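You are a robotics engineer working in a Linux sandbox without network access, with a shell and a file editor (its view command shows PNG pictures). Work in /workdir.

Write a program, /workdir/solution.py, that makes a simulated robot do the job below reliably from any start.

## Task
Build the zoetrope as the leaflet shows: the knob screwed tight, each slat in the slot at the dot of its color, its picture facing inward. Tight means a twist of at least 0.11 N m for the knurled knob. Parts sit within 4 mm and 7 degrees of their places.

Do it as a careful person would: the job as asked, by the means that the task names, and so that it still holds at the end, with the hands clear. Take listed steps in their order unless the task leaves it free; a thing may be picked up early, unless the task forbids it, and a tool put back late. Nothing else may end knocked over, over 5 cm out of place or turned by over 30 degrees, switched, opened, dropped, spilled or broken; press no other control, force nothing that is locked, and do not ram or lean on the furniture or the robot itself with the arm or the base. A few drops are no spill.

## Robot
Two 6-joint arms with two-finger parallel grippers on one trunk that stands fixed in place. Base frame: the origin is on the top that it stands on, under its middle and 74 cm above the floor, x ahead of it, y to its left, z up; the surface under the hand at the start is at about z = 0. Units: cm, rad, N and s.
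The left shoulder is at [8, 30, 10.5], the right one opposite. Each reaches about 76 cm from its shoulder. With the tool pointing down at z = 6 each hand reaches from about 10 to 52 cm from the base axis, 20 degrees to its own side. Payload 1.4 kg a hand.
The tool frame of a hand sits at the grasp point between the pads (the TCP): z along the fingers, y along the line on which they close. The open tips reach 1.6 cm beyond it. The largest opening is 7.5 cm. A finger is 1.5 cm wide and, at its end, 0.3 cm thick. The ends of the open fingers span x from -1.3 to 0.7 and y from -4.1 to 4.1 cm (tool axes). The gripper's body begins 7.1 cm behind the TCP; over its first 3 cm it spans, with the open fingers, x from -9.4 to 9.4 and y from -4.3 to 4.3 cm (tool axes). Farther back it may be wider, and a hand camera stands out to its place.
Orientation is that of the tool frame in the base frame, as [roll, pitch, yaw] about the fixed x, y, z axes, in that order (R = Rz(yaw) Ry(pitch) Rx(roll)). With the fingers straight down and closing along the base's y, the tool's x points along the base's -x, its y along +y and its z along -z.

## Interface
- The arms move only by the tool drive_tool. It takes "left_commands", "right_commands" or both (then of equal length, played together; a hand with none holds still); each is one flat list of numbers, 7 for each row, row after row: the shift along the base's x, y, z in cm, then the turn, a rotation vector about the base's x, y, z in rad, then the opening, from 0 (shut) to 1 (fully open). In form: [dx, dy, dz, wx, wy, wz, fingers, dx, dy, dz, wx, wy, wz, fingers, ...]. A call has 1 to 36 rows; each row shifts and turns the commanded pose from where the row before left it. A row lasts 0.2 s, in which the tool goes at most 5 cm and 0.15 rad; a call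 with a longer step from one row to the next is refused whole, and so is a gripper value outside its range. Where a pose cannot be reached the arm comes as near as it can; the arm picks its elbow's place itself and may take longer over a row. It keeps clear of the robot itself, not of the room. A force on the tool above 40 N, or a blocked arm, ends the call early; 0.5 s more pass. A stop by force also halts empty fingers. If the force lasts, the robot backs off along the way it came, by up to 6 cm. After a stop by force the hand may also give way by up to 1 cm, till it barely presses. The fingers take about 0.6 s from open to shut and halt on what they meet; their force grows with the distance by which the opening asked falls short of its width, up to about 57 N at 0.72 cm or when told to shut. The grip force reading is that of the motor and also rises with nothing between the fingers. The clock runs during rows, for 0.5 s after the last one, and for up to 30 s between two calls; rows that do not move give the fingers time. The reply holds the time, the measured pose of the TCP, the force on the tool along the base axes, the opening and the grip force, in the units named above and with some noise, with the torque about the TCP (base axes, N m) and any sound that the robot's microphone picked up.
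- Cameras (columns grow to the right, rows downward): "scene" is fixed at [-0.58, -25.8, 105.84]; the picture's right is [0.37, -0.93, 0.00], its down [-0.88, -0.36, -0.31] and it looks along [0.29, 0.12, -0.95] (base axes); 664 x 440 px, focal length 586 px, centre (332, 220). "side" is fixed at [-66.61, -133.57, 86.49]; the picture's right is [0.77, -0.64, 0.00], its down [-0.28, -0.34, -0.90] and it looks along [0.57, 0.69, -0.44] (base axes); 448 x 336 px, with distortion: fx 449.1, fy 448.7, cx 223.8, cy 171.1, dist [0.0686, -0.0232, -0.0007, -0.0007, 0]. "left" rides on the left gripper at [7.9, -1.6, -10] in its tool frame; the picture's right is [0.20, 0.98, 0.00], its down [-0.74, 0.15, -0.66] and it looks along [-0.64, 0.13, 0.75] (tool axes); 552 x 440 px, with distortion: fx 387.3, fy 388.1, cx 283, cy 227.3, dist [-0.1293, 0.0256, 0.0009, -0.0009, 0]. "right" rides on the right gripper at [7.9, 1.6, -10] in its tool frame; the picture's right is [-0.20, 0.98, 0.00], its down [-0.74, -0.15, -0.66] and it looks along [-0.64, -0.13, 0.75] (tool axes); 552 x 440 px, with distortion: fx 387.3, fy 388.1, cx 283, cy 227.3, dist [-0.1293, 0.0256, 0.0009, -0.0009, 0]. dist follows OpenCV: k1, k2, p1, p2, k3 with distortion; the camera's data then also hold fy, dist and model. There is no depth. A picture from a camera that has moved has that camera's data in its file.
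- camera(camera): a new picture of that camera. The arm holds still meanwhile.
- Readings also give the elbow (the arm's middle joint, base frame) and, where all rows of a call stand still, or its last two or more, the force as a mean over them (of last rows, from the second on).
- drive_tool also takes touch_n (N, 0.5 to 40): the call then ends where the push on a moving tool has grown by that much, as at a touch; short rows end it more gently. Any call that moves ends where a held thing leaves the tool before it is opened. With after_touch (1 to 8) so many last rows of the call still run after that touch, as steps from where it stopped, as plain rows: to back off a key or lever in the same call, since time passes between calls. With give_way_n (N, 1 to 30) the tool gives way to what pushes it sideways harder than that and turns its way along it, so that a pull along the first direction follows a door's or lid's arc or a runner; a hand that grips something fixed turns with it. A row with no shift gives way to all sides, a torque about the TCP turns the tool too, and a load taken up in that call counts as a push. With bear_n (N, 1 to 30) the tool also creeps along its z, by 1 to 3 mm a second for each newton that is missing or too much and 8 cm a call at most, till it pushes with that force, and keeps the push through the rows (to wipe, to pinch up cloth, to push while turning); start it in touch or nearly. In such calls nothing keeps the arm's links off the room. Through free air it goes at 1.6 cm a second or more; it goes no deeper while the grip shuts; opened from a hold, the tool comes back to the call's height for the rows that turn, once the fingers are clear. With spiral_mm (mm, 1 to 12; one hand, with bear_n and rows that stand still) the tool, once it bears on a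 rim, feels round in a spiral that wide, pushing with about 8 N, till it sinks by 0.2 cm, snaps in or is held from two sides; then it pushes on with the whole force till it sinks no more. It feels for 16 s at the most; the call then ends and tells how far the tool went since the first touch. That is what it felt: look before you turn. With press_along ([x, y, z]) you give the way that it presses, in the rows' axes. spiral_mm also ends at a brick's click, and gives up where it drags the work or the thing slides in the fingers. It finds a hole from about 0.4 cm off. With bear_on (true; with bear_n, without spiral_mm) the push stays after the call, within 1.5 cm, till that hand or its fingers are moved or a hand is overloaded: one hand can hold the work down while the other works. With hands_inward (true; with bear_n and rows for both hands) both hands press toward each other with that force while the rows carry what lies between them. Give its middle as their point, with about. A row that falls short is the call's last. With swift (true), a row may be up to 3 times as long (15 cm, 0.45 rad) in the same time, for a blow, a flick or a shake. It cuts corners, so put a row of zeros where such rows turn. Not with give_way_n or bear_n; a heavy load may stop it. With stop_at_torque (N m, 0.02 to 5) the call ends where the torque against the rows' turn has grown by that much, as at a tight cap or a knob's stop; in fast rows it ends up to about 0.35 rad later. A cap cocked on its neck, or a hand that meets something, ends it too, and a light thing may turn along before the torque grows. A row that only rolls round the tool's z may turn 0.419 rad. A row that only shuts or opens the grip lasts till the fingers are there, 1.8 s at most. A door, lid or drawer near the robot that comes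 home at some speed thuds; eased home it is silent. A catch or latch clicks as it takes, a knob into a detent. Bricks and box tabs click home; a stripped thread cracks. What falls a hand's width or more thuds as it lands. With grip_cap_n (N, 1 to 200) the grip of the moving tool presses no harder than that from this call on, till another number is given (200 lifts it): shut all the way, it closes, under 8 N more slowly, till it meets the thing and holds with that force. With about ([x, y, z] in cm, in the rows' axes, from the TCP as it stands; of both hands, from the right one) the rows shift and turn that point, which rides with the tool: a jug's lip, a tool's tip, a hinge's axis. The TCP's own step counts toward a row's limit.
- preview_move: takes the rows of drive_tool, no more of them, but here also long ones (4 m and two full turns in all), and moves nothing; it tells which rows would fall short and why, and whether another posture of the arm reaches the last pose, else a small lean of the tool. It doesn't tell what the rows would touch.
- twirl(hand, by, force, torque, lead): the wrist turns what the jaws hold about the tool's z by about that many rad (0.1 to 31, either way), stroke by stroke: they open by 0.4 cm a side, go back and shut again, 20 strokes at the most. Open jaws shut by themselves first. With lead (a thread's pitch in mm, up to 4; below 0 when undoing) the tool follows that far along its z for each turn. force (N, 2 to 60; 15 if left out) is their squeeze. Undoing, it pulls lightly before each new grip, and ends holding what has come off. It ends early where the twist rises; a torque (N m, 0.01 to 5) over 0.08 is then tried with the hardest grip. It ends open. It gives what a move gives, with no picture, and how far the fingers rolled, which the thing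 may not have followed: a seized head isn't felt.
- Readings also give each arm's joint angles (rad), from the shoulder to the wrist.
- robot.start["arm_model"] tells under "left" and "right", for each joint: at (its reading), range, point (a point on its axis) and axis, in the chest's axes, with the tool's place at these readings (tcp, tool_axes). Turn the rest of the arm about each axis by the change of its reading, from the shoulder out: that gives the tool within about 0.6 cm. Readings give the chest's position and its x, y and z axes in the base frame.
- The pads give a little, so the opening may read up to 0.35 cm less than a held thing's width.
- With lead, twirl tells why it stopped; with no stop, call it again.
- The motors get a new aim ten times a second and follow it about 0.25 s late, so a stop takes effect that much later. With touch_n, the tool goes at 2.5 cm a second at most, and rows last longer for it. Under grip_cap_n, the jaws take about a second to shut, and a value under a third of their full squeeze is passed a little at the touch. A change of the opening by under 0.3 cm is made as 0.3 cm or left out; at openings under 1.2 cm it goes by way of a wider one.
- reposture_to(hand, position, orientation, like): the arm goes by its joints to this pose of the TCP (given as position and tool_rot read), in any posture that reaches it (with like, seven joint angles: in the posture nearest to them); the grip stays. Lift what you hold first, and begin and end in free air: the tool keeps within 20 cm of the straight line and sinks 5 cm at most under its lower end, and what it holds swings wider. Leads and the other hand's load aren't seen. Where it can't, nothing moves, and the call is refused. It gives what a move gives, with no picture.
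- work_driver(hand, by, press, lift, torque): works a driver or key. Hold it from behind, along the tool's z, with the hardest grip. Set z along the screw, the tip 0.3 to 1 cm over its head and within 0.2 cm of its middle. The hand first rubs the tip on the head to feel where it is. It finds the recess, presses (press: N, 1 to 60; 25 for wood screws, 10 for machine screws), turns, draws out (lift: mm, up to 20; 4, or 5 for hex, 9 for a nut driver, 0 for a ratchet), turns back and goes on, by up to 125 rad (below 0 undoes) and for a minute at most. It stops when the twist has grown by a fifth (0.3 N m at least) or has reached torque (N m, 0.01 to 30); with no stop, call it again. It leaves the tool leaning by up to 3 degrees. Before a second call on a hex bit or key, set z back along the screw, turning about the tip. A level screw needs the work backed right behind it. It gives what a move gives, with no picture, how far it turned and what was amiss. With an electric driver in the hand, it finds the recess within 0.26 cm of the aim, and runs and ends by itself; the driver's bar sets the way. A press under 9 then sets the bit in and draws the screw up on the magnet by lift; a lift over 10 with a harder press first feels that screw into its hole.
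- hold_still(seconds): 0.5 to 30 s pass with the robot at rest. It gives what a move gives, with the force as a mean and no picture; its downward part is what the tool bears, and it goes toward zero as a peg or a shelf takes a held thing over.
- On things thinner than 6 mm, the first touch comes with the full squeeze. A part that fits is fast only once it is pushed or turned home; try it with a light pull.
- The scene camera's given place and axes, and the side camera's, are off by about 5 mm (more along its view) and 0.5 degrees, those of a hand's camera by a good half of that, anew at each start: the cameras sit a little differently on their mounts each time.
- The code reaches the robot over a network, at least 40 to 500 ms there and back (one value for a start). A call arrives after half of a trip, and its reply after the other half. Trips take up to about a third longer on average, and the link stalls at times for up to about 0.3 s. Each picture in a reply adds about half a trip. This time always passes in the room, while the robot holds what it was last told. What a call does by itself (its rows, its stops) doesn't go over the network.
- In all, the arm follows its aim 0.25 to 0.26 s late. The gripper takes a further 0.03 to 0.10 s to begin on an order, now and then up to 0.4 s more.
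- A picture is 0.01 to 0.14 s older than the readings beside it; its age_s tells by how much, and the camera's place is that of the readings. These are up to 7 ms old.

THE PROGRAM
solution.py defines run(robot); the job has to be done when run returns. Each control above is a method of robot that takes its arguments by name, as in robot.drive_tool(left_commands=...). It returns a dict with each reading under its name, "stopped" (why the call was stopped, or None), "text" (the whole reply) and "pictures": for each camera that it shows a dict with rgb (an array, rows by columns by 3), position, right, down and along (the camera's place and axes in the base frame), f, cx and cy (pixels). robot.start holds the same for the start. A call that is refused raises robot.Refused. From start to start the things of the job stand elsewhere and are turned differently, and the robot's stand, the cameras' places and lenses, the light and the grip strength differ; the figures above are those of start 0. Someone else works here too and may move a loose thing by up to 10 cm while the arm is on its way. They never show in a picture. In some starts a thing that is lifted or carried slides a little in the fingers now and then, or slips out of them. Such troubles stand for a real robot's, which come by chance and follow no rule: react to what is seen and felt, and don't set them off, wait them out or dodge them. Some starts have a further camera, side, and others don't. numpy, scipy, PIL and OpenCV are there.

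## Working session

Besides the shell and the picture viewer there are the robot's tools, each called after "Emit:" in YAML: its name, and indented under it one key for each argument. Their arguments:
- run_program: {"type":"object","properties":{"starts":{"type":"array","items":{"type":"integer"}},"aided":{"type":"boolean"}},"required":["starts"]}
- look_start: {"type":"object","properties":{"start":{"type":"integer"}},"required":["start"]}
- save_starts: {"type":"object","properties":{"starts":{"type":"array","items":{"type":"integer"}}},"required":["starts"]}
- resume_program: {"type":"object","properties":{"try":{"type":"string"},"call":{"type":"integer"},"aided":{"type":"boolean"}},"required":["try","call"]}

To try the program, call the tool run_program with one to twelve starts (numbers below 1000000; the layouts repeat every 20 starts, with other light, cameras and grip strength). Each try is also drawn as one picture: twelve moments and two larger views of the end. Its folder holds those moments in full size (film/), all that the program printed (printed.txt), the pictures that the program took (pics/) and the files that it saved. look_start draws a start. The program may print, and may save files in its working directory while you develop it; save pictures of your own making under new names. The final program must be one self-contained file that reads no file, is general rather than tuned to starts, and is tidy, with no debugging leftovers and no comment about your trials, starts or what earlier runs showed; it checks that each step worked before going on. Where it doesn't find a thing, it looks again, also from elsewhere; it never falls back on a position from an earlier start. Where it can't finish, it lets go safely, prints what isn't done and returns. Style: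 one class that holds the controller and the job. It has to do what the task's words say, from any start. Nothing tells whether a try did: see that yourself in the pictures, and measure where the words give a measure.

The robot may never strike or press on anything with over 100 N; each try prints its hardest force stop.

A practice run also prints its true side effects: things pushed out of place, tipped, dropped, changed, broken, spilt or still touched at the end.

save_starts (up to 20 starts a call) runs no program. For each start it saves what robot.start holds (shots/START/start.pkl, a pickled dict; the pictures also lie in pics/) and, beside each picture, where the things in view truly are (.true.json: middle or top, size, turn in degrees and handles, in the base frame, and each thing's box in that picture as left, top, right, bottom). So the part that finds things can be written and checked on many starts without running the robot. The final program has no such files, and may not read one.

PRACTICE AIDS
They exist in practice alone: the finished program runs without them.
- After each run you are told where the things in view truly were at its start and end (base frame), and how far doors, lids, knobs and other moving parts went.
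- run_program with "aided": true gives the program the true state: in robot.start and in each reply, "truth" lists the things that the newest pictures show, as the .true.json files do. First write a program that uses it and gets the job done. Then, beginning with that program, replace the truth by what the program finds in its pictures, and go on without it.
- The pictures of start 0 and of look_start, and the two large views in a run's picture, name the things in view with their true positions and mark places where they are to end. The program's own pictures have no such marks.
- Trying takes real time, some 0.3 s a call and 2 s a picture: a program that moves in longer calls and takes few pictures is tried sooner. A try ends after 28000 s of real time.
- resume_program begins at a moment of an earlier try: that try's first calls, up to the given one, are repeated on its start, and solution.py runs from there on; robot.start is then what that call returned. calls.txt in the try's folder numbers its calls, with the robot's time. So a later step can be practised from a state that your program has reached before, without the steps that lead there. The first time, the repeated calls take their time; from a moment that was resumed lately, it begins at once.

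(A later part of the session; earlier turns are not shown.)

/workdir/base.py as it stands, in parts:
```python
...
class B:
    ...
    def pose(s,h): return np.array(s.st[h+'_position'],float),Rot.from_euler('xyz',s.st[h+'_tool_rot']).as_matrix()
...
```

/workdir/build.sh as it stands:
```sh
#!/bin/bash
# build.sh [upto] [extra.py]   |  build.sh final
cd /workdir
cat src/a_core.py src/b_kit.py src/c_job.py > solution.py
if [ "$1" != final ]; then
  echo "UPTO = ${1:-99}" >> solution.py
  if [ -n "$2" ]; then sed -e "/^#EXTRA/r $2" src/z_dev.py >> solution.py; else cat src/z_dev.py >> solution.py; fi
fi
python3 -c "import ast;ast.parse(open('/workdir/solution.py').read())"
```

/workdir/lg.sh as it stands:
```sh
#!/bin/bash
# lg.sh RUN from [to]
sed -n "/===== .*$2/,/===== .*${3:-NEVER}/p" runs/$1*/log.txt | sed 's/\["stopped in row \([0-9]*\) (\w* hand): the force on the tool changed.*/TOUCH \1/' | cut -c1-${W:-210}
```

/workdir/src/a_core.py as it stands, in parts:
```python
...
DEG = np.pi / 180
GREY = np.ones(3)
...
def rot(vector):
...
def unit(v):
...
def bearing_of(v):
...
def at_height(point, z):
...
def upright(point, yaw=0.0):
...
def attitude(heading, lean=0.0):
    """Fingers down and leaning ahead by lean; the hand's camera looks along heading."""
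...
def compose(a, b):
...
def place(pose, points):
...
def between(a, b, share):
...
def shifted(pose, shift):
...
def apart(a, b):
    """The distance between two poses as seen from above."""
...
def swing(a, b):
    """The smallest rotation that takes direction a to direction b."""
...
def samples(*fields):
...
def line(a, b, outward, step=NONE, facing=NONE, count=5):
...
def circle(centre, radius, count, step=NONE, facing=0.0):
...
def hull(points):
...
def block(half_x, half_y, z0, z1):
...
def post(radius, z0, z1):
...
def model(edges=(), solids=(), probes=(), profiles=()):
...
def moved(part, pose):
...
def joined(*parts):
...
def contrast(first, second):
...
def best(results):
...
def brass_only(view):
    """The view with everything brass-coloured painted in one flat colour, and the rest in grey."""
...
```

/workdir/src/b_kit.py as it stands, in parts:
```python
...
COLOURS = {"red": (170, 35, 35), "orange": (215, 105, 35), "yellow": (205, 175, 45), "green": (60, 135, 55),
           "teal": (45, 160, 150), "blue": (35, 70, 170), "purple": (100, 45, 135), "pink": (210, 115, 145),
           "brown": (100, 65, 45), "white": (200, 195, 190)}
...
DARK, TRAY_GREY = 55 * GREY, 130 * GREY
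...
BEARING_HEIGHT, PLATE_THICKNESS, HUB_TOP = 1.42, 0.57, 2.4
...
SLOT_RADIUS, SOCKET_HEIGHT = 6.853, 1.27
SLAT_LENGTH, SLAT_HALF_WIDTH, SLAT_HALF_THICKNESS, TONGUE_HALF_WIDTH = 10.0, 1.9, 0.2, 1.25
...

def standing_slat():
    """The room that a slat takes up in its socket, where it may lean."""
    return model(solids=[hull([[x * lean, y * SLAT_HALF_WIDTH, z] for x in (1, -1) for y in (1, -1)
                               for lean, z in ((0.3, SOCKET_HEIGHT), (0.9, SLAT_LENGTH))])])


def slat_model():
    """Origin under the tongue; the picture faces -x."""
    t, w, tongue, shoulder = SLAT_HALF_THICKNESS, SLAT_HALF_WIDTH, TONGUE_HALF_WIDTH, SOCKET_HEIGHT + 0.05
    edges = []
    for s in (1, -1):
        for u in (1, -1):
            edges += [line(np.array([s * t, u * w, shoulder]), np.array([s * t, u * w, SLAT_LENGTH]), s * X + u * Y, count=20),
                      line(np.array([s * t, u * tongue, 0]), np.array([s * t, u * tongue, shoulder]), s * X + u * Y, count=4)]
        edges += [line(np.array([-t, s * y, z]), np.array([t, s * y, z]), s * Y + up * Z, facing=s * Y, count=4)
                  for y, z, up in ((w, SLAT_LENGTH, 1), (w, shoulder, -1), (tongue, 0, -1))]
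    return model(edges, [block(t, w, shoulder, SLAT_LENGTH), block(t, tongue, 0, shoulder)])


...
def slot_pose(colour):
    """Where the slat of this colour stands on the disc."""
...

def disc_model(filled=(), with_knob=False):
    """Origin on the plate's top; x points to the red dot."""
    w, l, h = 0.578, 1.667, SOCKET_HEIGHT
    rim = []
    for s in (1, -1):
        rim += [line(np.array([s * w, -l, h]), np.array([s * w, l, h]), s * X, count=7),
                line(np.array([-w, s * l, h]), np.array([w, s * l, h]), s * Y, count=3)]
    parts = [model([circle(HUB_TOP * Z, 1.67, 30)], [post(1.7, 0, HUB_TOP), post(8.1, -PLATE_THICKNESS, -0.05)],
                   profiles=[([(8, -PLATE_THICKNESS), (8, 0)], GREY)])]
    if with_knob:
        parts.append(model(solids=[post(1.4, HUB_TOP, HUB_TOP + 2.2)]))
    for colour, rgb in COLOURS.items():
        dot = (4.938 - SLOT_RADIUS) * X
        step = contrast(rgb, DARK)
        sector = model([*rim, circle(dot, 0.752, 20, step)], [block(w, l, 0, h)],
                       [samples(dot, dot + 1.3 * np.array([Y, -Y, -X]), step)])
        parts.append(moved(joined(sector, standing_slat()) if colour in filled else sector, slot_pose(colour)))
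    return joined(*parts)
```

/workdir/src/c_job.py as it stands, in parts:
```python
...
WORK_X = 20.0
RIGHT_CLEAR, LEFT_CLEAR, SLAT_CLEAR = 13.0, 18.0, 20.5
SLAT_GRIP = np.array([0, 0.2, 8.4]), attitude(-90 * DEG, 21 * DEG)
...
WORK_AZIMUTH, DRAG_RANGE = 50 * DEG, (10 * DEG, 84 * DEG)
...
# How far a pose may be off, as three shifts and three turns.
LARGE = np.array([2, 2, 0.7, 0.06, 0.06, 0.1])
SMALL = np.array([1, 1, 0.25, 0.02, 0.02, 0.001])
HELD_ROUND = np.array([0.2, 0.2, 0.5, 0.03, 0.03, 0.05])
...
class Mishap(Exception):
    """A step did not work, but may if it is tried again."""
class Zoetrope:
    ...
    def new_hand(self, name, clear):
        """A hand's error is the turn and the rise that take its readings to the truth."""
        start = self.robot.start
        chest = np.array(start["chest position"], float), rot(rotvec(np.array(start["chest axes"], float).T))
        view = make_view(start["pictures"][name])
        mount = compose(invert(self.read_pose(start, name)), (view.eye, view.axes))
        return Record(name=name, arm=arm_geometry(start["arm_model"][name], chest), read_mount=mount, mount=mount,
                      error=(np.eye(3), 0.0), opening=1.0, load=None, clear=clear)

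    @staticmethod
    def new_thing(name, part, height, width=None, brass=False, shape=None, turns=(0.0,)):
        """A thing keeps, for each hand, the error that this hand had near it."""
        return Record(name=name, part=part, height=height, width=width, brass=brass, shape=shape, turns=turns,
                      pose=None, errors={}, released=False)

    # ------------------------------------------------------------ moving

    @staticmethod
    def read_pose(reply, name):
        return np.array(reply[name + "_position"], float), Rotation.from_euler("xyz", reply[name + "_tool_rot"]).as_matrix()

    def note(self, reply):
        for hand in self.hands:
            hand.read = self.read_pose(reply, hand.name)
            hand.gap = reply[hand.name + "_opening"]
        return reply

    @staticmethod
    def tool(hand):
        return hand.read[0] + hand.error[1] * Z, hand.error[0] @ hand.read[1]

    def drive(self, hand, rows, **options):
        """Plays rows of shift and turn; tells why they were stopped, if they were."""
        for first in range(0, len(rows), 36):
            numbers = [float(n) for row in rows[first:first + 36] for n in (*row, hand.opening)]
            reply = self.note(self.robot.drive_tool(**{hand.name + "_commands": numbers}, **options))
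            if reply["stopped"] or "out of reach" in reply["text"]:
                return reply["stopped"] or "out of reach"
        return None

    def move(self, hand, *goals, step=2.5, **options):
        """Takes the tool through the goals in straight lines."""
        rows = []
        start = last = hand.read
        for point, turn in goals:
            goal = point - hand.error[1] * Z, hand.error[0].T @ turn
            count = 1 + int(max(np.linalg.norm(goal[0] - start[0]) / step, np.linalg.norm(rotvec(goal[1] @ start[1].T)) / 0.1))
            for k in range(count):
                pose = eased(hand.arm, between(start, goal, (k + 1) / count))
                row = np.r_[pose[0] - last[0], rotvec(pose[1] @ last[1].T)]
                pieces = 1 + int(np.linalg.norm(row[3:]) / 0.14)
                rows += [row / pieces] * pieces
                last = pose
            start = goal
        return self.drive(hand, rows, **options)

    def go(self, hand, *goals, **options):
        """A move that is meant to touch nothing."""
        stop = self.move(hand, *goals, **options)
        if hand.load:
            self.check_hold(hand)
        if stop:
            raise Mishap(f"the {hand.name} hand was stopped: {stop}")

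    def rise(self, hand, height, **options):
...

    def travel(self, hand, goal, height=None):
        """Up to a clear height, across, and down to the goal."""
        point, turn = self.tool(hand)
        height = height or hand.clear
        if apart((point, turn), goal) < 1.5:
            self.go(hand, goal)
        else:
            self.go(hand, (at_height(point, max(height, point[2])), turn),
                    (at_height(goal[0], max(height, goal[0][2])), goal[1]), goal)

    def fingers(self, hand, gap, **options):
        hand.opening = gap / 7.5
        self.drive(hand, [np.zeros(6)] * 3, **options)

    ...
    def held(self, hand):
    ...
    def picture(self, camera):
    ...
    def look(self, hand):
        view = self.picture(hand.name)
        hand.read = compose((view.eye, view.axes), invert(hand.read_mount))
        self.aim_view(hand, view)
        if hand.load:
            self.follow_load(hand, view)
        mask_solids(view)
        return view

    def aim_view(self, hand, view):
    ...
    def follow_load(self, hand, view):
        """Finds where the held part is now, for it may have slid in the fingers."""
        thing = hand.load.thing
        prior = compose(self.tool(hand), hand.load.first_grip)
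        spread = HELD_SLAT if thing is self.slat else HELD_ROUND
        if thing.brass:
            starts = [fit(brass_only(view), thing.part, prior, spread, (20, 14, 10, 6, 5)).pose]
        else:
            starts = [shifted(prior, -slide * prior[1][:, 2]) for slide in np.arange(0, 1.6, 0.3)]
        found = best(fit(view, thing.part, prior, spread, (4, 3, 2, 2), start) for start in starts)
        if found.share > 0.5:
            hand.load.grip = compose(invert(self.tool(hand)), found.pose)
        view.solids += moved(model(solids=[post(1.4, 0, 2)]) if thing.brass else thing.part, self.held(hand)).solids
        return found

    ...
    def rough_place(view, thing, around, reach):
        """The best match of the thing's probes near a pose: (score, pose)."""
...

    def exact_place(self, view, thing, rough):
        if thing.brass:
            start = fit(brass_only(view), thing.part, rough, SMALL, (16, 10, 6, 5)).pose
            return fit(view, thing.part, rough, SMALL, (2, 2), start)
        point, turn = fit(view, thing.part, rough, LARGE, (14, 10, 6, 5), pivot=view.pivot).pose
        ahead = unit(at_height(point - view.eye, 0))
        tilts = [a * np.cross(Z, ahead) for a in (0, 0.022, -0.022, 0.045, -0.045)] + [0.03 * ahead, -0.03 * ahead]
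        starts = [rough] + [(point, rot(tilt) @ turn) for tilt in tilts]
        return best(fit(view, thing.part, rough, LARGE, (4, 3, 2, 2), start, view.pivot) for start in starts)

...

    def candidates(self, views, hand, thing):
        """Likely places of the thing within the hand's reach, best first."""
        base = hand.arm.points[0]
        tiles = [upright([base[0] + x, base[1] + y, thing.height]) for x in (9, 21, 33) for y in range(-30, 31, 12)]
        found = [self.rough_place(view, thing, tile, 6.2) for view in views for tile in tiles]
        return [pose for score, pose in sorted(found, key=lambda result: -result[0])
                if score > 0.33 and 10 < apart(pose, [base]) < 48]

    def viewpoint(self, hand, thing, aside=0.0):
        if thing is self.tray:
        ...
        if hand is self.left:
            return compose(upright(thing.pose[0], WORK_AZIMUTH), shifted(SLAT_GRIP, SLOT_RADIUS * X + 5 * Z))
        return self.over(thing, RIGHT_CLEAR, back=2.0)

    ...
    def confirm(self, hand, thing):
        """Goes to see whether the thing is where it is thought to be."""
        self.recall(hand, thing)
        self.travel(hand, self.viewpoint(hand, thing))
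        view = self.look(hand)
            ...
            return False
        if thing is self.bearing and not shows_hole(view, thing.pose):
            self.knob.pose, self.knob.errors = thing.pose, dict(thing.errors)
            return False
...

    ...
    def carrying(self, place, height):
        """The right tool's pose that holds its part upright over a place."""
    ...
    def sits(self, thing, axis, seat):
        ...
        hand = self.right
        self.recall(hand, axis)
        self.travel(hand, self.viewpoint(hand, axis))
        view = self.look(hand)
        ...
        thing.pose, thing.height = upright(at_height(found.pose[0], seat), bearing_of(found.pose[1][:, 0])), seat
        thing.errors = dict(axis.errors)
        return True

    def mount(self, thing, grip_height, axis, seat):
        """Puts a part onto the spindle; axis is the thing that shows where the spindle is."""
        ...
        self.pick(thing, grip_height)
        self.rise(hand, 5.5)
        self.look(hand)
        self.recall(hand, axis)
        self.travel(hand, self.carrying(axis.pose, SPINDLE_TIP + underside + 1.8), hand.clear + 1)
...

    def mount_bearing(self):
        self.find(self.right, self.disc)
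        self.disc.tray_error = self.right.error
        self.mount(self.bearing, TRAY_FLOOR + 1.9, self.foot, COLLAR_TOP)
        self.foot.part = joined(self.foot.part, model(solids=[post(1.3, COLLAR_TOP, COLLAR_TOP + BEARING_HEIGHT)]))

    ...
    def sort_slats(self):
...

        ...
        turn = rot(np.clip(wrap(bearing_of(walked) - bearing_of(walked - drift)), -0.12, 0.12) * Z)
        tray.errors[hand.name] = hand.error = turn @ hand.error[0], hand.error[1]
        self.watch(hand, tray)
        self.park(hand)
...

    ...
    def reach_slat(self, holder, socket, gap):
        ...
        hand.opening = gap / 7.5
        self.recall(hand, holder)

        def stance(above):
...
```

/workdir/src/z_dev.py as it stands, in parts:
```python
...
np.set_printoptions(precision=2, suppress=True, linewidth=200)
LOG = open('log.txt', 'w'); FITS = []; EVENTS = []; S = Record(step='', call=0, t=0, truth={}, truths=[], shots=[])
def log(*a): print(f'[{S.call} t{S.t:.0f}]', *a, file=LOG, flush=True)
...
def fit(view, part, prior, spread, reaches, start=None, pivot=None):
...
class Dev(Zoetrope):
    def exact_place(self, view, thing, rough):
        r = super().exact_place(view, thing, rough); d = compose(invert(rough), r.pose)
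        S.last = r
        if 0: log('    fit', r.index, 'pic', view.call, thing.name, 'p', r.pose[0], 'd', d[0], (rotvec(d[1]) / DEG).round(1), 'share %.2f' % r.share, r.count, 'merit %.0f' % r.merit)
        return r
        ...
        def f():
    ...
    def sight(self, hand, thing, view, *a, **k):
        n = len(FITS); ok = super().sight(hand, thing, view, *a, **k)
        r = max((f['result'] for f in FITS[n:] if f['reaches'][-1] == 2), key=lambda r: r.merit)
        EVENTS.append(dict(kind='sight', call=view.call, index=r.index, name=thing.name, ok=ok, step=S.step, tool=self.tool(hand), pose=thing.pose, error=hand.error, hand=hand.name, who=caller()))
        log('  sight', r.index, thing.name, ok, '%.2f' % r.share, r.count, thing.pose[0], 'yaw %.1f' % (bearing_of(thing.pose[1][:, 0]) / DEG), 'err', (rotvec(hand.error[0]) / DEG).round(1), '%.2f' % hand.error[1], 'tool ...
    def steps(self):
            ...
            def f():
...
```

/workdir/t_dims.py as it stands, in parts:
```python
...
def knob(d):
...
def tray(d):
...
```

```bash
cd /workdir && python3 - <<'E'
p='src/b_kit.py'; s=open(p).read()
old=s[s.index('def standing_slat'):s.index('def slat_model')]
s=s.replace(old,'''def standing_slat(sway=0.7):
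    """The room that a slat takes up in its socket, where its top may sway so far."""
    return model(solids=[hull([[x * (SLAT_HALF_THICKNESS + off), y * SLAT_HALF_WIDTH, z] for x in (1, -1) for y in (1, -1)
                               for off, z in ((0.0, SOCKET_HEIGHT), (sway, SLAT_LENGTH))])])


''')
old=s[s.index('def disc_model'):]
s=s.replace(old,'''def sector_model(colour, filled):
    """A slot of the disc with its dot, and its slat if it is filled."""
    w, l, h, t = 0.578, 1.667, SOCKET_HEIGHT, SLAT_HALF_THICKNESS + 0.02
    dot = (4.938 - SLOT_RADIUS) * X
    step = contrast(COLOURS[colour], DARK)
    edges, probes = [circle(dot, 0.752, 20, step)], [samples(dot, dot + 1.3 * np.array([Y, -Y, -X]), step)]
    for s in (1, -1):
        edges.append(line(np.array([-w, s * l, h]), np.array([w, s * l, h]), s * Y, count=3))
        if filled:
            edges.append(line(np.array([s * t, -l, h]), np.array([s * t, l, h]), -Z, step, s * X, 7))
            edges += [line(np.array([u * t, s * SLAT_HALF_WIDTH, h]), np.array([u * t, s * SLAT_HALF_WIDTH, 4]), s * Y,
                           facing=u * X, count=3) for u in (1, -1)]
            probes += [samples([s * t, y, h + 0.45], [s * w, y, 0.7], step) for y in (-0.8, 0.8)]
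        else:
            edges.append(line(np.array([s * w, -l, h]), np.array([s * w, l, h]), s * X, count=7))
    return model(edges, [block(w, l, 0, h)] + standing_slat(0.3).solids * filled, probes)


def disc_model(filled=(), with_knob=False):
    """Origin on the plate's top; x points to the red dot."""
    solids = [post(1.7, 0, HUB_TOP), post(8.1, -PLATE_THICKNESS, -0.05)] + [post(1.4, HUB_TOP, HUB_TOP + 2.2)] * with_knob
    body = model([circle(HUB_TOP * Z, 1.67, 30)], solids, profiles=[([(8, -PLATE_THICKNESS), (8, 0)], GREY)])
    return joined(body, *[moved(sector_model(colour, colour in filled), slot_pose(colour)) for colour in COLOURS])
''')
open(p,'w').write(s)

p='src/c_job.py'; s=open(p).read()
def rep(a,b,n=1):
    global s
    assert s.count(a)>=1,a
    s=s.replace(a,b)
def cut(a,b,new):
    global s
    i=s.index(a); j=s.index(b,i); s=s[:i]+new+s[j:]
rep('''LARGE = np.array([2, 2, 0.7, 0.06, 0.06, 0.1])
''','')
rep("error=(np.eye(3), 0.0), opening=1.0,","error=(np.eye(3), 0.0), known_errors=[], opening=1.0,")
rep('''        """A thing keeps, for each hand, the error that this hand had near it."""
''','')
rep("pose=None, errors={}, released=False)","pose=None, released=False)")
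cut('    def travel(self','    def fingers(self','''    def travel(self, hand, goal, height=None):
        """Up to a clear height, across (well away from the shoulder), and down to the goal."""
        self.recall(hand, goal)
        start, base = self.tool(hand), hand.arm.points[0]
        way = [start, goal]
        middle = between(start, goal, 0.5)
        if apart(middle, [base]) < min(16, apart(start, [base]) - 0.5, apart(goal, [base]) - 0.5):
            way.insert(1, (base + 18 * unit(at_height(middle[0] - base, 0)), middle[1]))
        heights = [start[0][2], 0, goal[0][2]] if len(way) == 3 else [start[0][2], goal[0][2]]
        way = [(at_height(point, max(height or hand.clear, z)), turn) for (point, turn), z in zip(way, heights)]
        self.go(hand, *(way if apart(start, goal) > 1.5 else []), goal)

''')
rep('''        self.aim_view(hand, view)
        if hand.load:''','''        view.doubt = self.recall(hand, hand.read)
        self.aim_view(hand, view)
        if hand.load:''')
cut('    def exact_place(self','    def candidates(self','''    @staticmethod
    def exact_place(view, thing, rough):
        if thing.brass:
            start = fit(brass_only(view), thing.part, rough, SMALL, (16, 10, 6, 5)).pose
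            return fit(view, thing.part, rough, SMALL, (2, 2), start)
        spread = [0.7, 0.7, 12 * view.doubt, view.doubt, view.doubt, 0.04]
        point, turn = fit(view, thing.part, rough, spread, (14, 10, 6, 5), pivot=view.pivot).pose
        ahead = unit(at_height(point - view.eye, 0))
        tilts = [a * np.cross(Z, ahead) for a in (0, 0.37, -0.37, 0.75, -0.75)] + [0.5 * ahead, -0.5 * ahead]
        starts = [rough] + [(point, rot(view.doubt * tilt) @ turn) for tilt in tilts]
        return best(fit(view, thing.part, rough, spread, (4, 3, 2, 2), start, view.pivot) for start in starts)

    def sight(self, hand, thing, view, reach=2.5):
        """Finds the thing near where it was, in the hand's picture. Large things also show the hand's error."""
        found = self.exact_place(view, thing, thing.pose)
        if found.share < 0.7 or found.count < 10:
            again = self.exact_place(view, thing, self.rough_place(view, thing, thing.pose, reach)[1])
            found = max(found, again, key=lambda result: result.share)
            if found.share < 0.55 or found.count < 25:
                return False
        point, turn = found.pose
        if not thing.brass:
            tilt = swing(turn[:, 2], Z)
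            point, turn = view.pivot + tilt @ (point - view.pivot), tilt @ turn
            hand.error = tilt @ hand.error[0], hand.error[1] + thing.height - point[2]
            hand.known_errors.append((place(hand.read, hand.mount[0]), hand.error, found.doubt[3:5].max()))
            point = at_height(point, thing.height)
            self.aim_view(hand, view)
        thing.pose = upright(point, bearing_of(turn[:, 0]))
        return True

    def watch(self, hand, thing):
        view = self.look(hand)
        if not self.sight(hand, thing, view):
            raise Mishap(f"the {thing.name} is not where it was")
        return view

    @staticmethod
    def recall(hand, pose):
        """Takes the error that is best known for a pose like this one; tells by what angle it may be off."""
        eye, least = place(pose, hand.mount[0]), np.inf
        for where, error, doubt in hand.known_errors:
            doubt += 0.003 + 0.0018 * np.linalg.norm(eye - where)
            if doubt < least:
                hand.error, least = error, doubt
        return min(least, 0.06)

''')
rep('''        self.recall(hand, thing)
        self.travel(hand, self.viewpoint''','''        self.travel(hand, self.viewpoint''')
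rep("self.knob.pose, self.knob.errors = thing.pose, dict(thing.errors)","self.knob.pose = thing.pose")
rep('''            self.recall(hand, thing)
''','')
rep('''        self.recall(hand, axis)
''','')
rep('''        self.recall(hand, holder)
''','')
rep('''        thing.errors = dict(axis.errors)
''','')
rep('''        if thing.brass:
            thing.errors.setdefault(hand.name, self.disc.tray_error)
''','')
rep('''        self.disc.tray_error = self.right.error
''','')
rep('''        tray.errors[hand.name] = hand.error = turn @ hand.error[0], hand.error[1]
''','''        hand.known_errors = [(where, (turn @ error[0], error[1]), doubt) for where, error, doubt in hand.known_errors]
        tray.pose = seen[1][0] + turn @ (tray.pose[0] - seen[1][0]), turn @ tray.pose[1]
''')
rep('''        self.rise(hand, 5.5)
        self.look(hand)
''','''        self.rise(hand, CARRY_HEIGHT)
        self.look(hand)
        away = unit(at_height(thing.pose[0] - axis.pose[0], 0))
        if apart(thing.pose, axis.pose) > 22:
            self.travel(hand, self.carrying(shifted(axis.pose, 18 * away), self.held(hand)[0][2]), CARRY_HEIGHT)
''')
rep("RIGHT_CLEAR, LEFT_CLEAR, SLAT_CLEAR = 13.0, 18.0, 20.5","CARRY_HEIGHT, RIGHT_CLEAR, LEFT_CLEAR, SLAT_CLEAR = 6.2, 13.0, 18.0, 20.5")
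rep('''            return compose(upright(thing.pose[0], WORK_AZIMUTH), shifted(SLAT_GRIP, SLOT_RADIUS * X + 5 * Z))''','''            return compose(upright(thing.pose[0], WORK_AZIMUTH), (np.array([2.0, -1.0, 14.0]), attitude(-90 * DEG, 15 * DEG)))''')
open(p,'w').write(s)
p='src/z_dev.py'; s=open(p).read()
rep("r = super().exact_place(view, thing, rough)","r = Zoetrope.exact_place(view, thing, rough)")
rep("r = max((f['result'] for f in FITS[n:] if f['reaches'][-1] == 2), key=lambda r: r.merit)","r = max(S.found[m:], key=lambda r: r.share)")
rep("n = len(FITS); ok","m = len(S.found); ok")
rep("        S.last = r\n","        S.last = r; S.found.append(r)\n")
rep("Record(step='', ","Record(step='', found=[], ")
rep("'tool', self.tool(hand)[0]); return ok","'tool', self.tool(hand)[0], 'dbt %.3f' % view.doubt, 'RE' * (len(S.found) > m + 1)); return ok")
open(p,'w').write(s)
E
grep -n "recall\|errors" src/c_job.py; ./build.sh 2
```

```text
45:                      error=(np.eye(3), 0.0), known_errors=[], opening=1.0, load=None, clear=clear)
108:        self.recall(hand, goal)
172:        view.doubt = self.recall(hand, hand.read)
252:            hand.known_errors.append((place(hand.read, hand.mount[0]), hand.error, found.doubt[3:5].max()))
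265:    def recall(hand, pose):
268:        for where, error, doubt in hand.known_errors:
520:        hand.known_errors = [(where, (turn @ error[0], error[1]), doubt) for where, error, doubt in hand.known_errors]
```

Emit:
run_program:
  starts: [20,43,65,87,108,129,150,171]
  aided: true

```text
start 20: the program ran to its end; ended at 25 s after 16 calls; force stops 0; side effects: none; picture: runs/015_start20/film.png
truly, at the start (base frame, cm): zoetrope foot middle [26.3, -18.4, 4.6], turned -7.0 degrees; brass bearing middle [20.0, -38.1, 1.1], turned 88.0 degrees; slotted disc middle [33.3, -43.6, 1.9], turned -92.0 degrees; red slat middle [26.4, 14.5, 5.4], turned -90.0 degrees; orange slat middle [39.6, 21.5, 5.4], turned -90.0 degrees; yellow slat middle [19.8, 21.5, 5.4], turned -90.0 degrees; green slat middle [33.0, 14.5, 5.4], turned -90.0 degrees; teal slat middle [19.8, 7.5, 5.4], turned -90.0 degrees; blue slat middle [39.6, 7.5, 5.4], turned -90.0 degrees; purple slat middle [26.4, 7.5, 5.4], turned -90.0 degrees; pink slat middle [19.8, 14.5, 5.4], turned -90.0 degrees; brown slat middle [33.0, 21.5, 5.4], turned -90.0 degrees; white slat middle [26.4, 21.5, 5.4], turned -90.0 degrees; knurled knob middle [19.6, -48.1, 1.5], turned 88.0 degrees; green audio plug middle [39.1, 33.4, 1.1], turned 90.0 degrees; green audio plug middle [34.1, 31.0, 1.1], turned 90.0 degrees
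truly, at the end (base frame, cm): zoetrope foot middle [26.3, -18.4, 4.6], turned -7.0 degrees; brass bearing middle [20.0, -38.1, 1.1], turned 88.0 degrees; slotted disc middle [33.3, -43.6, 1.9], turned -92.0 degrees; red slat middle [26.4, 14.5, 5.4], turned -90.0 degrees; orange slat middle [39.6, 21.5, 5.4], turned -90.0 degrees; yellow slat middle [19.8, 21.5, 5.4], turned -90.0 degrees; green slat middle [33.0, 14.5, 5.4], turned -90.0 degrees; teal slat middle [19.8, 7.5, 5.4], turned -90.0 degrees; blue slat middle [39.6, 7.5, 5.4], turned -90.0 degrees; purple slat middle [26.4, 7.5, 5.4], turned -90.0 degrees; pink slat middle [19.8, 14.5, 5.4], turned -90.0 degrees; brown slat middle [33.0, 21.5, 5.4], turned -90.0 degrees; white slat middle [26.4, 21.5, 5.4], turned -90.0 degrees; knurled knob middle [19.6, -48.1, 1.5], turned 88.0 degrees; yellow audio plug middle [34.1, 44.2, 1.1], turned 90.0 degrees; yellow audio lead middle [26.1, 45.6, 0.6]
The zoetrope is built.

start 43: the program ran to its end; ended at 25 s after 16 calls; force stops 0; side effects: none; picture: runs/015_start43/film.png
truly, at the start (base frame, cm): zoetrope foot middle [33.1, -17.5, 4.6], turned 143.0 degrees; brass bearing middle [25.4, -39.0, 1.1], turned 95.0 degrees; slotted disc middle [39.3, -42.7, 1.9], turned -85.0 degrees; red slat middle [32.1, 9.9, 5.4], turned -88.0 degrees; orange slat middle [45.0, 17.4, 5.4], turned -88.0 degrees; yellow slat middle [25.3, 16.6, 5.4], turned -88.0 degrees; green slat middle [38.7, 10.2, 5.4], turned -88.0 degrees; teal slat middle [25.8, 2.6, 5.4], turned -88.0 degrees; blue slat middle [45.6, 3.4, 5.4], turned -88.0 degrees; purple slat middle [32.4, 2.9, 5.4], turned -88.0 degrees; pink slat middle [25.5, 9.6, 5.4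], turned -88.0 degrees; brown slat middle [38.4, 17.2, 5.4], turned -88.0 degrees; white slat middle [31.9, 16.9, 5.4], turned -88.0 degrees; knurled knob middle [26.3, -48.9, 1.5], turned 95.0 degrees; red audio plug middle [39.1, 30.4, 1.1], turned 90.0 degrees; green audio plug middle [39.1, 26.0, 1.1], turned 90.0 degrees
truly, at the end (base frame, cm): zoetrope foot middle [33.1, -17.5, 4.6], turned 143.0 degrees; brass bearing middle [25.4, -39.0, 1.1], turned 95.0 degrees; slotted disc middle [39.3, -42.7, 1.9], turned -85.0 degrees; red slat middle [32.1, 9.9, 5.4], turned -88.0 degrees; orange slat middle [45.0, 17.4, 5.4], turned -88.0 degrees; yellow slat middle [25.3, 16.6, 5.4], turned -88.0 degrees; green slat middle [38.7, 10.2, 5.4], turned -88.0 degrees; teal slat middle [25.8, 2.6, 5.4], turned -88.0 degrees; blue slat middle [45.6, 3.4, 5.4], turned -88.0 degrees; purple slat middle [32.4, 2.9, 5.4], turned -88.0 degrees; pink slat middle [25.5, 9.6, 5.4], turned -88.0 degrees; brown slat middle [38.4, 17.2, 5.4], turned -88.0 degrees; white slat middle [31.9, 16.9, 5.4], turned -88.0 degrees; knurled knob middle [26.3, -48.9, 1.5], turned 95.0 degrees; yellow audio lead middle [31.1, 40.6, 0.6]; zoetrope tray middle [35.3, -43.1, 0.6], turned -85.0 degrees
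The zoetrope is built.

start 65: the program ran to its end; ended at 23 s after 16 calls; force stops 0; side effects: none; picture: runs/015_start65/film.png
truly, at the start (base frame, cm): zoetrope foot middle [29.1, -18.7, 4.6], turned -124.0 degrees; brass bearing middle [26.0, -42.5, 1.1], turned 84.0 degrees; slotted disc middle [38.9, -48.9, 1.9], turned -96.0 degrees; red slat middle [28.3, 9.9, 5.4], turned -88.0 degrees; orange slat middle [41.4, 17.3, 5.4], turned -88.0 degrees; yellow slat middle [21.6, 16.7, 5.4], turned -88.0 degrees; green slat middle [34.9, 10.1, 5.4], turned -88.0 degrees; teal slat middle [21.9, 2.7, 5.4], turned -88.0 degrees; blue slat middle [41.7, 3.3, 5.4], turned -88.0 degrees; purple slat middle [28.5, 2.9, 5.4], turned -88.0 degrees; pink slat middle [21.8, 9.7, 5.4], turned -88.0 degrees; brown slat middle [34.8, 17.1, 5.4], turned -88.0 degrees; white slat middle [28.2, 16.9, 5.4], turned -88.0 degrees; knurled knob middle [24.9, -52.4, 1.5], turned 84.0 degrees; red audio plug middle [39.1, 30.4, 1.1], turned 90.0 degrees; green audio plug middle [39.1, 26.0, 1.1], turned 90.0 degrees
truly, at the end (base frame, cm): zoetrope foot middle [29.1, -18.7, 4.6], turned -124.0 degrees; brass bearing middle [26.0, -42.5, 1.1], turned 84.0 degrees; slotted disc middle [38.9, -48.9, 1.9], turned -96.0 degrees; red slat middle [28.3, 9.9, 5.4], turned -88.0 degrees; orange slat middle [41.4, 17.3, 5.4], turned -88.0 degrees; yellow slat middle [21.6, 16.7, 5.4], turned -88.0 degrees; green slat middle [34.9, 10.1, 5.4], turned -88.0 degrees; teal slat middle [21.9, 2.7, 5.4], turned -88.0 degrees; blue slat middle [41.7, 3.3, 5.4], turned -88.0 degrees; purple slat middle [28.5, 2.9, 5.4], turned -88.0 degrees; pink slat middle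 [21.8, 9.7, 5.4], turned -88.0 degrees; brown slat middle [34.8, 17.1, 5.4], turned -88.0 degrees; white slat middle [28.2, 16.9, 5.4], turned -88.0 degrees; knurled knob middle [24.9, -52.4, 1.5], turned 84.0 degrees; yellow audio lead middle [31.1, 40.6, 0.6]; zoetrope tray middle [34.9, -48.5, 0.6], turned -96.0 degrees
The zoetrope is built.

start 87: the program ran to its end; ended at 23 s after 16 calls; force stops 0; side effects: none; picture: runs/015_start87/film.png
truly, at the start (base frame, cm): zoetrope foot middle [34.8, -21.0, 4.6], turned -152.0 degrees; brass bearing middle [19.4, -40.1, 1.1], turned 93.0 degrees; slotted disc middle [33.1, -44.4, 1.9], turned -87.0 degrees; red slat middle [26.1, 14.6, 5.4], turned -88.0 degrees; orange slat middle [39.0, 22.1, 5.4], turned -88.0 degrees; yellow slat middle [19.2, 21.4, 5.4], turned -88.0 degrees; green slat middle [32.7, 14.9, 5.4], turned -88.0 degrees; teal slat middle [19.7, 7.4, 5.4], turned -88.0 degrees; blue slat middle [39.5, 8.1, 5.4], turned -88.0 degrees; purple slat middle [26.3, 7.7, 5.4], turned -88.0 degrees; pink slat middle [19.5, 14.4, 5.4], turned -88.0 degrees; brown slat middle [32.4, 21.9, 5.4], turned -88.0 degrees; white slat middle [25.8, 21.6, 5.4], turned -88.0 degrees; knurled knob middle [19.9, -50.1, 1.5], turned 93.0 degrees; green audio plug middle [39.1, 33.4, 1.1], turned 90.0 degrees; green audio plug middle [34.1, 31.0, 1.1], turned 90.0 degrees
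truly, at the end (base frame, cm): zoetrope foot middle [34.8, -21.0, 4.6], turned -152.0 degrees; brass bearing middle [19.4, -40.1, 1.1], turned 93.0 degrees; slotted disc middle [33.1, -44.4, 1.9], turned -87.0 degrees; red slat middle [26.1, 14.6, 5.4], turned -88.0 degrees; orange slat middle [39.0, 22.1, 5.4], turned -88.0 degrees; yellow slat middle [19.2, 21.4, 5.4], turned -88.0 degrees; green slat middle [32.7, 14.9, 5.4], turned -88.0 degrees; teal slat middle [19.7, 7.4, 5.4], turned -88.0 degrees; blue slat middle [39.5, 8.1, 5.4], turned -88.0 degrees; purple slat middle [26.3, 7.7, 5.4], turned -88.0 degrees; pink slat middle [19.5, 14.4, 5.4], turned -88.0 degrees; brown slat middle [32.4, 21.9, 5.4], turned -88.0 degrees; white slat middle [25.8, 21.6, 5.4], turned -88.0 degrees; knurled knob middle [19.9, -50.1, 1.5], turned 93.0 degrees; yellow audio plug middle [34.1, 44.2, 1.1], turned 90.0 degrees; yellow audio lead middle [26.1, 45.6, 0.6]
The zoetrope is built.

start 108: the program ran to its end; ended at 24 s after 16 calls; force stops 0; side effects: none; picture: runs/015_start108/film.png
truly, at the start (base frame, cm): zoetrope foot middle [34.0, -18.6, 4.6], turned -61.0 degrees; brass bearing middle [24.0, -40.6, 1.1], turned 88.0 degrees; slotted disc middle [37.3, -46.1, 1.9], turned -92.0 degrees; red slat middle [28.5, 10.2, 5.4], turned -91.0 degrees; orange slat middle [41.8, 17.1, 5.4], turned -91.0 degrees; yellow slat middle [22.0, 17.3, 5.4], turned -91.0 degrees; green slat middle [35.1, 10.1, 5.4], turned -91.0 degrees; teal slat middle [21.8, 3.3, 5.4], turned -91.0 degrees; blue slat middle [41.6, 3.1, 5.4], turned -91.0 degrees; purple slat middle [28.4, 3.2, 5.4], turned -91.0 degrees; pink slat middle [21.9, 10.3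, 5.4], turned -91.0 degrees; brown slat middle [35.2, 17.1, 5.4], turned -91.0 degrees; white slat middle [28.6, 17.2, 5.4], turned -91.0 degrees; knurled knob middle [23.6, -50.6, 1.5], turned 88.0 degrees; red audio plug middle [39.1, 30.4, 1.1], turned 90.0 degrees; green audio plug middle [39.1, 26.0, 1.1], turned 90.0 degrees
truly, at the end (base frame, cm): zoetrope foot middle [34.0, -18.6, 4.6], turned -61.0 degrees; brass bearing middle [24.0, -40.6, 1.1], turned 88.0 degrees; slotted disc middle [37.3, -46.1, 1.9], turned -92.0 degrees; red slat middle [28.5, 10.2, 5.4], turned -91.0 degrees; orange slat middle [41.8, 17.1, 5.4], turned -91.0 degrees; yellow slat middle [22.0, 17.3, 5.4], turned -91.0 degrees; green slat middle [35.1, 10.1, 5.4], turned -91.0 degrees; teal slat middle [21.8, 3.3, 5.4], turned -91.0 degrees; blue slat middle [41.6, 3.1, 5.4], turned -91.0 degrees; purple slat middle [28.4, 3.2, 5.4], turned -91.0 degrees; pink slat middle [21.9, 10.3, 5.4], turned -91.0 degrees; brown slat middle [35.2, 17.1, 5.4], turned -91.0 degrees; white slat middle [28.6, 17.2, 5.4], turned -91.0 degrees; knurled knob middle [23.6, -50.6, 1.5], turned 88.0 degrees; zoetrope tray middle [33.3, -45.9, 0.6], turned -92.0 degrees; yellow audio lead middle [31.1, 40.6, 0.6]
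The zoetrope is built.

start 129: the program ran to its end; ended at 27 s after 16 calls; force stops 0; side effects: none; picture: runs/015_start129/film.png
truly, at the start (base frame, cm): zoetrope foot middle [41.9, -15.4, 4.6], turned -12.0 degrees; brass bearing middle [25.7, -31.3, 1.1], turned 88.0 degrees; slotted disc middle [39.0, -36.8, 1.9], turned -92.0 degrees; red slat middle [31.0, 19.4, 5.4], turned -92.0 degrees; orange slat middle [44.4, 26.0, 5.4], turned -92.0 degrees; yellow slat middle [24.6, 26.6, 5.4], turned -92.0 degrees; green slat middle [37.6, 19.2, 5.4], turned -92.0 degrees; teal slat middle [24.2, 12.6, 5.4], turned -92.0 degrees; blue slat middle [44.0, 12.0, 5.4], turned -92.0 degrees; purple slat middle [30.8, 12.4, 5.4], turned -92.0 degrees; pink slat middle [24.4, 19.6, 5.4], turned -92.0 degrees; brown slat middle [37.8, 26.2, 5.4], turned -92.0 degrees; white slat middle [31.2, 26.4, 5.4], turned -92.0 degrees; knurled knob middle [25.3, -41.2, 1.5], turned 88.0 degrees; green audio plug middle [39.1, 36.0, 1.1], turned 90.0 degrees; zoetrope tray middle [35.0, -36.6, 0.6], turned -92.0 degrees
truly, at the end (base frame, cm): zoetrope foot middle [41.9, -15.4, 4.6], turned -12.0 degrees; brass bearing middle [25.7, -31.3, 1.1], turned 88.0 degrees; slotted disc middle [39.0, -36.8, 1.9], turned -92.0 degrees; red slat middle [31.0, 19.4, 5.4], turned -92.0 degrees; orange slat middle [44.4, 26.0, 5.4], turned -92.0 degrees; yellow slat middle [24.6, 26.6, 5.4], turned -92.0 degrees; green slat middle [37.6, 19.2, 5.4], turned -92.0 degrees; teal slat middle [24.2, 12.6, 5.4], turned -92.0 degrees; blue slat middle [44.0, 12.0, 5.4], turned -92.0 degrees; purple slat middle [30.8, 12.4, 5.4], turned -92.0 degrees; pink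 slat middle [24.4, 19.6, 5.4], turned -92.0 degrees; brown slat middle [37.8, 26.2, 5.4], turned -92.0 degrees; white slat middle [31.2, 26.4, 5.4], turned -92.0 degrees; knurled knob middle [25.3, -41.2, 1.5], turned 88.0 degrees; blue audio lead middle [31.1, 46.2, 0.6]; red audio lead middle [31.1, 41.8, 0.6]
The zoetrope is built.

start 150: the program ran to its end; ended at 29 s after 16 calls; force stops 0; side effects: none; picture: runs/015_start150/film.png
truly, at the start (base frame, cm): zoetrope foot middle [30.4, -7.9, 4.6], turned 37.0 degrees; brass bearing middle [25.0, -34.5, 1.1], turned 90.0 degrees; slotted disc middle [38.5, -39.5, 1.9], turned -90.0 degrees; red slat middle [32.0, 19.2, 5.4], turned -89.0 degrees; orange slat middle [45.1, 26.4, 5.4], turned -89.0 degrees; yellow slat middle [25.3, 26.1, 5.4], turned -89.0 degrees; green slat middle [38.6, 19.3, 5.4], turned -89.0 degrees; teal slat middle [25.6, 12.1, 5.4], turned -89.0 degrees; blue slat middle [45.4, 12.4, 5.4], turned -89.0 degrees; purple slat middle [32.2, 12.2, 5.4], turned -89.0 degrees; pink slat middle [25.4, 19.1, 5.4], turned -89.0 degrees; brown slat middle [38.3, 26.3, 5.4], turned -89.0 degrees; white slat middle [31.9, 26.2, 5.4], turned -89.0 degrees; knurled knob middle [25.0, -44.5, 1.5], turned 90.0 degrees; green audio plug middle [39.1, 36.0, 1.1], turned 90.0 degrees; green audio plug middle [44.1, 38.4, 1.1], turned 90.0 degrees
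truly, at the end (base frame, cm): zoetrope foot middle [30.4, -7.9, 4.6], turned 37.0 degrees; brass bearing middle [25.0, -34.5, 1.1], turned 90.0 degrees; slotted disc middle [38.5, -39.5, 1.9], turned -90.0 degrees; red slat middle [32.1, 19.2, 5.4], turned -89.0 degrees; orange slat middle [45.1, 26.4, 5.4], turned -89.0 degrees; yellow slat middle [25.3, 26.1, 5.4], turned -89.0 degrees; green slat middle [38.6, 19.3, 5.4], turned -89.0 degrees; teal slat middle [25.6, 12.1, 5.4], turned -89.0 degrees; blue slat middle [45.4, 12.4, 5.4], turned -89.0 degrees; purple slat middle [32.2, 12.2, 5.4], turned -89.0 degrees; pink slat middle [25.5, 19.1, 5.4], turned -89.0 degrees; brown slat middle [38.7, 26.3, 5.4], turned -89.0 degrees; white slat middle [31.9, 26.2, 5.4], turned -89.0 degrees; knurled knob middle [25.0, -44.5, 1.5], turned 90.0 degrees; blue audio lead middle [31.1, 46.2, 0.6]; red audio lead middle [31.1, 41.8, 0.6]
The zoetrope is built.

start 171: the program ran to its end; ended at 26 s after 15 calls; force stops 0; side effects: none; picture: runs/015_start171/film.png
truly, at the start (base frame, cm): zoetrope foot middle [34.9, -15.2, 4.6], turned 175.0 degrees; brass bearing middle [24.7, -42.7, 1.1], turned 91.0 degrees; slotted disc middle [38.3, -47.4, 1.9], turned -89.0 degrees; red slat middle [31.0, 10.0, 5.4], turned -94.0 degrees; orange slat middle [44.6, 16.2, 5.4], turned -94.0 degrees; yellow slat middle [24.8, 17.4, 5.4], turned -94.0 degrees; green slat middle [37.6, 9.6, 5.4], turned -94.0 degrees; teal slat middle [24.0, 3.4, 5.4], turned -94.0 degrees; blue slat middle [43.8, 2.2, 5.4], turned -94.0 degrees; purple slat middle [30.6, 3.0, 5.4], turned -94.0 degrees; pink slat middle [24.4, 10.4, 5.4], turned -94.0 degrees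; brown slat middle [38.0, 16.6, 5.4], turned -94.0 degrees; white slat middle [31.4, 17.0, 5.4], turned -94.0 degrees; knurled knob middle [24.9, -52.7, 1.5], turned 91.0 degrees; red audio plug middle [39.1, 30.4, 1.1], turned 90.0 degrees; green audio plug middle [39.1, 26.0, 1.1], turned 90.0 degrees
truly, at the end (base frame, cm): zoetrope foot middle [34.9, -15.2, 4.6], turned 175.0 degrees; brass bearing middle [24.7, -42.7, 1.1], turned 91.0 degrees; slotted disc middle [38.3, -47.4, 1.9], turned -89.0 degrees; red slat middle [31.0, 10.0, 5.4], turned -94.0 degrees; orange slat middle [44.6, 16.2, 5.4], turned -94.0 degrees; yellow slat middle [24.8, 17.4, 5.4], turned -94.0 degrees; green slat middle [37.6, 9.6, 5.4], turned -94.0 degrees; teal slat middle [24.0, 3.4, 5.4], turned -94.0 degrees; blue slat middle [43.8, 2.2, 5.4], turned -94.0 degrees; purple slat middle [30.6, 3.0, 5.4], turned -94.0 degrees; pink slat middle [24.4, 10.4, 5.4], turned -94.0 degrees; brown slat middle [38.0, 16.6, 5.4], turned -94.0 degrees; white slat middle [31.4, 17.0, 5.4], turned -94.0 degrees; knurled knob middle [24.9, -52.7, 1.5], turned 91.0 degrees; zoetrope tray middle [34.3, -47.5, 0.6], turned -89.0 degrees; yellow audio plug middle [39.1, 39.2, 1.1], turned 90.0 degrees
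sorting the slats: the left hand was stopped: out of reach
sorting the slats: the left hand was stopped: out of reach
sorting the slats: the left hand was stopped: out of reach
sorting the slats: the left hand was stopped: out of reach
sorting the slats: the left hand was stopped: out of reach
clearing away: the left hand was stopped: out of reach
Not done: sorting the slats
```

```bash
cd /workdir && W=420 ./lg.sh 015_start171 sorting | head -14; head -c 1500 runs/015_start171/calls.txt | cut -c1-150 | head -3; grep -h -o "row [0-9]*: [^)]*)" runs/015_start171/log.txt | head -3; grep -h "calibrate<" runs/015*/log.txt | awk '{print $(NF-1)}' | tr '\n' ' '
```

```text
[4 t7] ===== sorting the slats
[7 t14]  l travel<confirm<find 22 d [  3.89 -26.85  -1.57] p [33.8, 19.19, 17.38] F [-0.5, -0.2, 0.6] o 7.49   
[8 t14]   sight 18 slat tray False 0.53 71 [33.06  8.15  0.4 ] yaw -4.0 err [0. 0. 0.] 0.00 tool [33.78 19.11 17.43] dbt 0.060 RE
[9 t18]  l travel<confirm<find 20 d [ 4.53 42.69 -0.03] p [36.56, 46.09, 17.76] F [-2.8, -1.2, -1.4] o 7.49  ['left hand out of reach, approached as far as the arm can: row 13 (row 13: joint 4, 6 at its end (1 is at the shoulder); short by 1.5 cm and 0.087 rad)'] 
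[9 t18] MISHAP sorting the slats the left hand was stopped: out of reach
[9 t18] ===== sorting the slats
[10 t20]  l travel<confirm<find 11 d [ 1.75 15.71 -0.36] p [36.75, 47.51, 18.05] F [-1.5, -1.0, -0.8] o 7.49  ['left hand out of reach, approached as far as the arm can: row 4 (row 4: joint 4, 6 at its end (1 is at the shoulder); short by 0.7 cm and 0.052 rad)'] 
[10 t20] MISHAP sorting the slats the left hand was stopped: out of reach
[10 t20] ===== sorting the slats
[11 t21]  l travel<confirm<find 8 d [ 1.56 14.29 -0.65] p [36.96, 47.9, 18.06] F [-0.3, -1.1, -0.6] o 7.49  ['left hand out of reach, approached as far as the arm can: row 2 (row 2: joint 4, 6 at its end (1 is at the shoulder); short by 2.1 cm and 0.017 rad)'] 
[11 t21] MISHAP sorting the slats the left hand was stopped: out of reach
[11 t21] ===== sorting the slats
[12 t23]  l travel<confirm<find 8 d [ 1.35 13.9  -0.66] p [37.03, 48.15, 18.07] F [-2.4, -1.1, -1.3] o 7.49  ['left hand out of reach, approached as far as the arm can: row 2 (row 2: joint 4, 6 at its end (1 is at the shoulder); short by 2.0 cm and 0.017 rad)'] 
[12 t23] MISHAP sorting the slats the left hand was stopped: out of reach
1 3.1 s drive_tool
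2 3.3 s camera
3 7.0 s drive_tool
row 13: joint 4, 6 at its end (1 is at the shoulder)
row 4: joint 4, 6 at its end (1 is at the shoulder)
row 2: joint 4, 6 at its end (1 is at the shoulder)
0.98 1.00 0.98 0.97 1.00 0.90 1.00 0.98 1.00 1.00 1.00 0.97 0.98 1.00 1.00 0.97 
```

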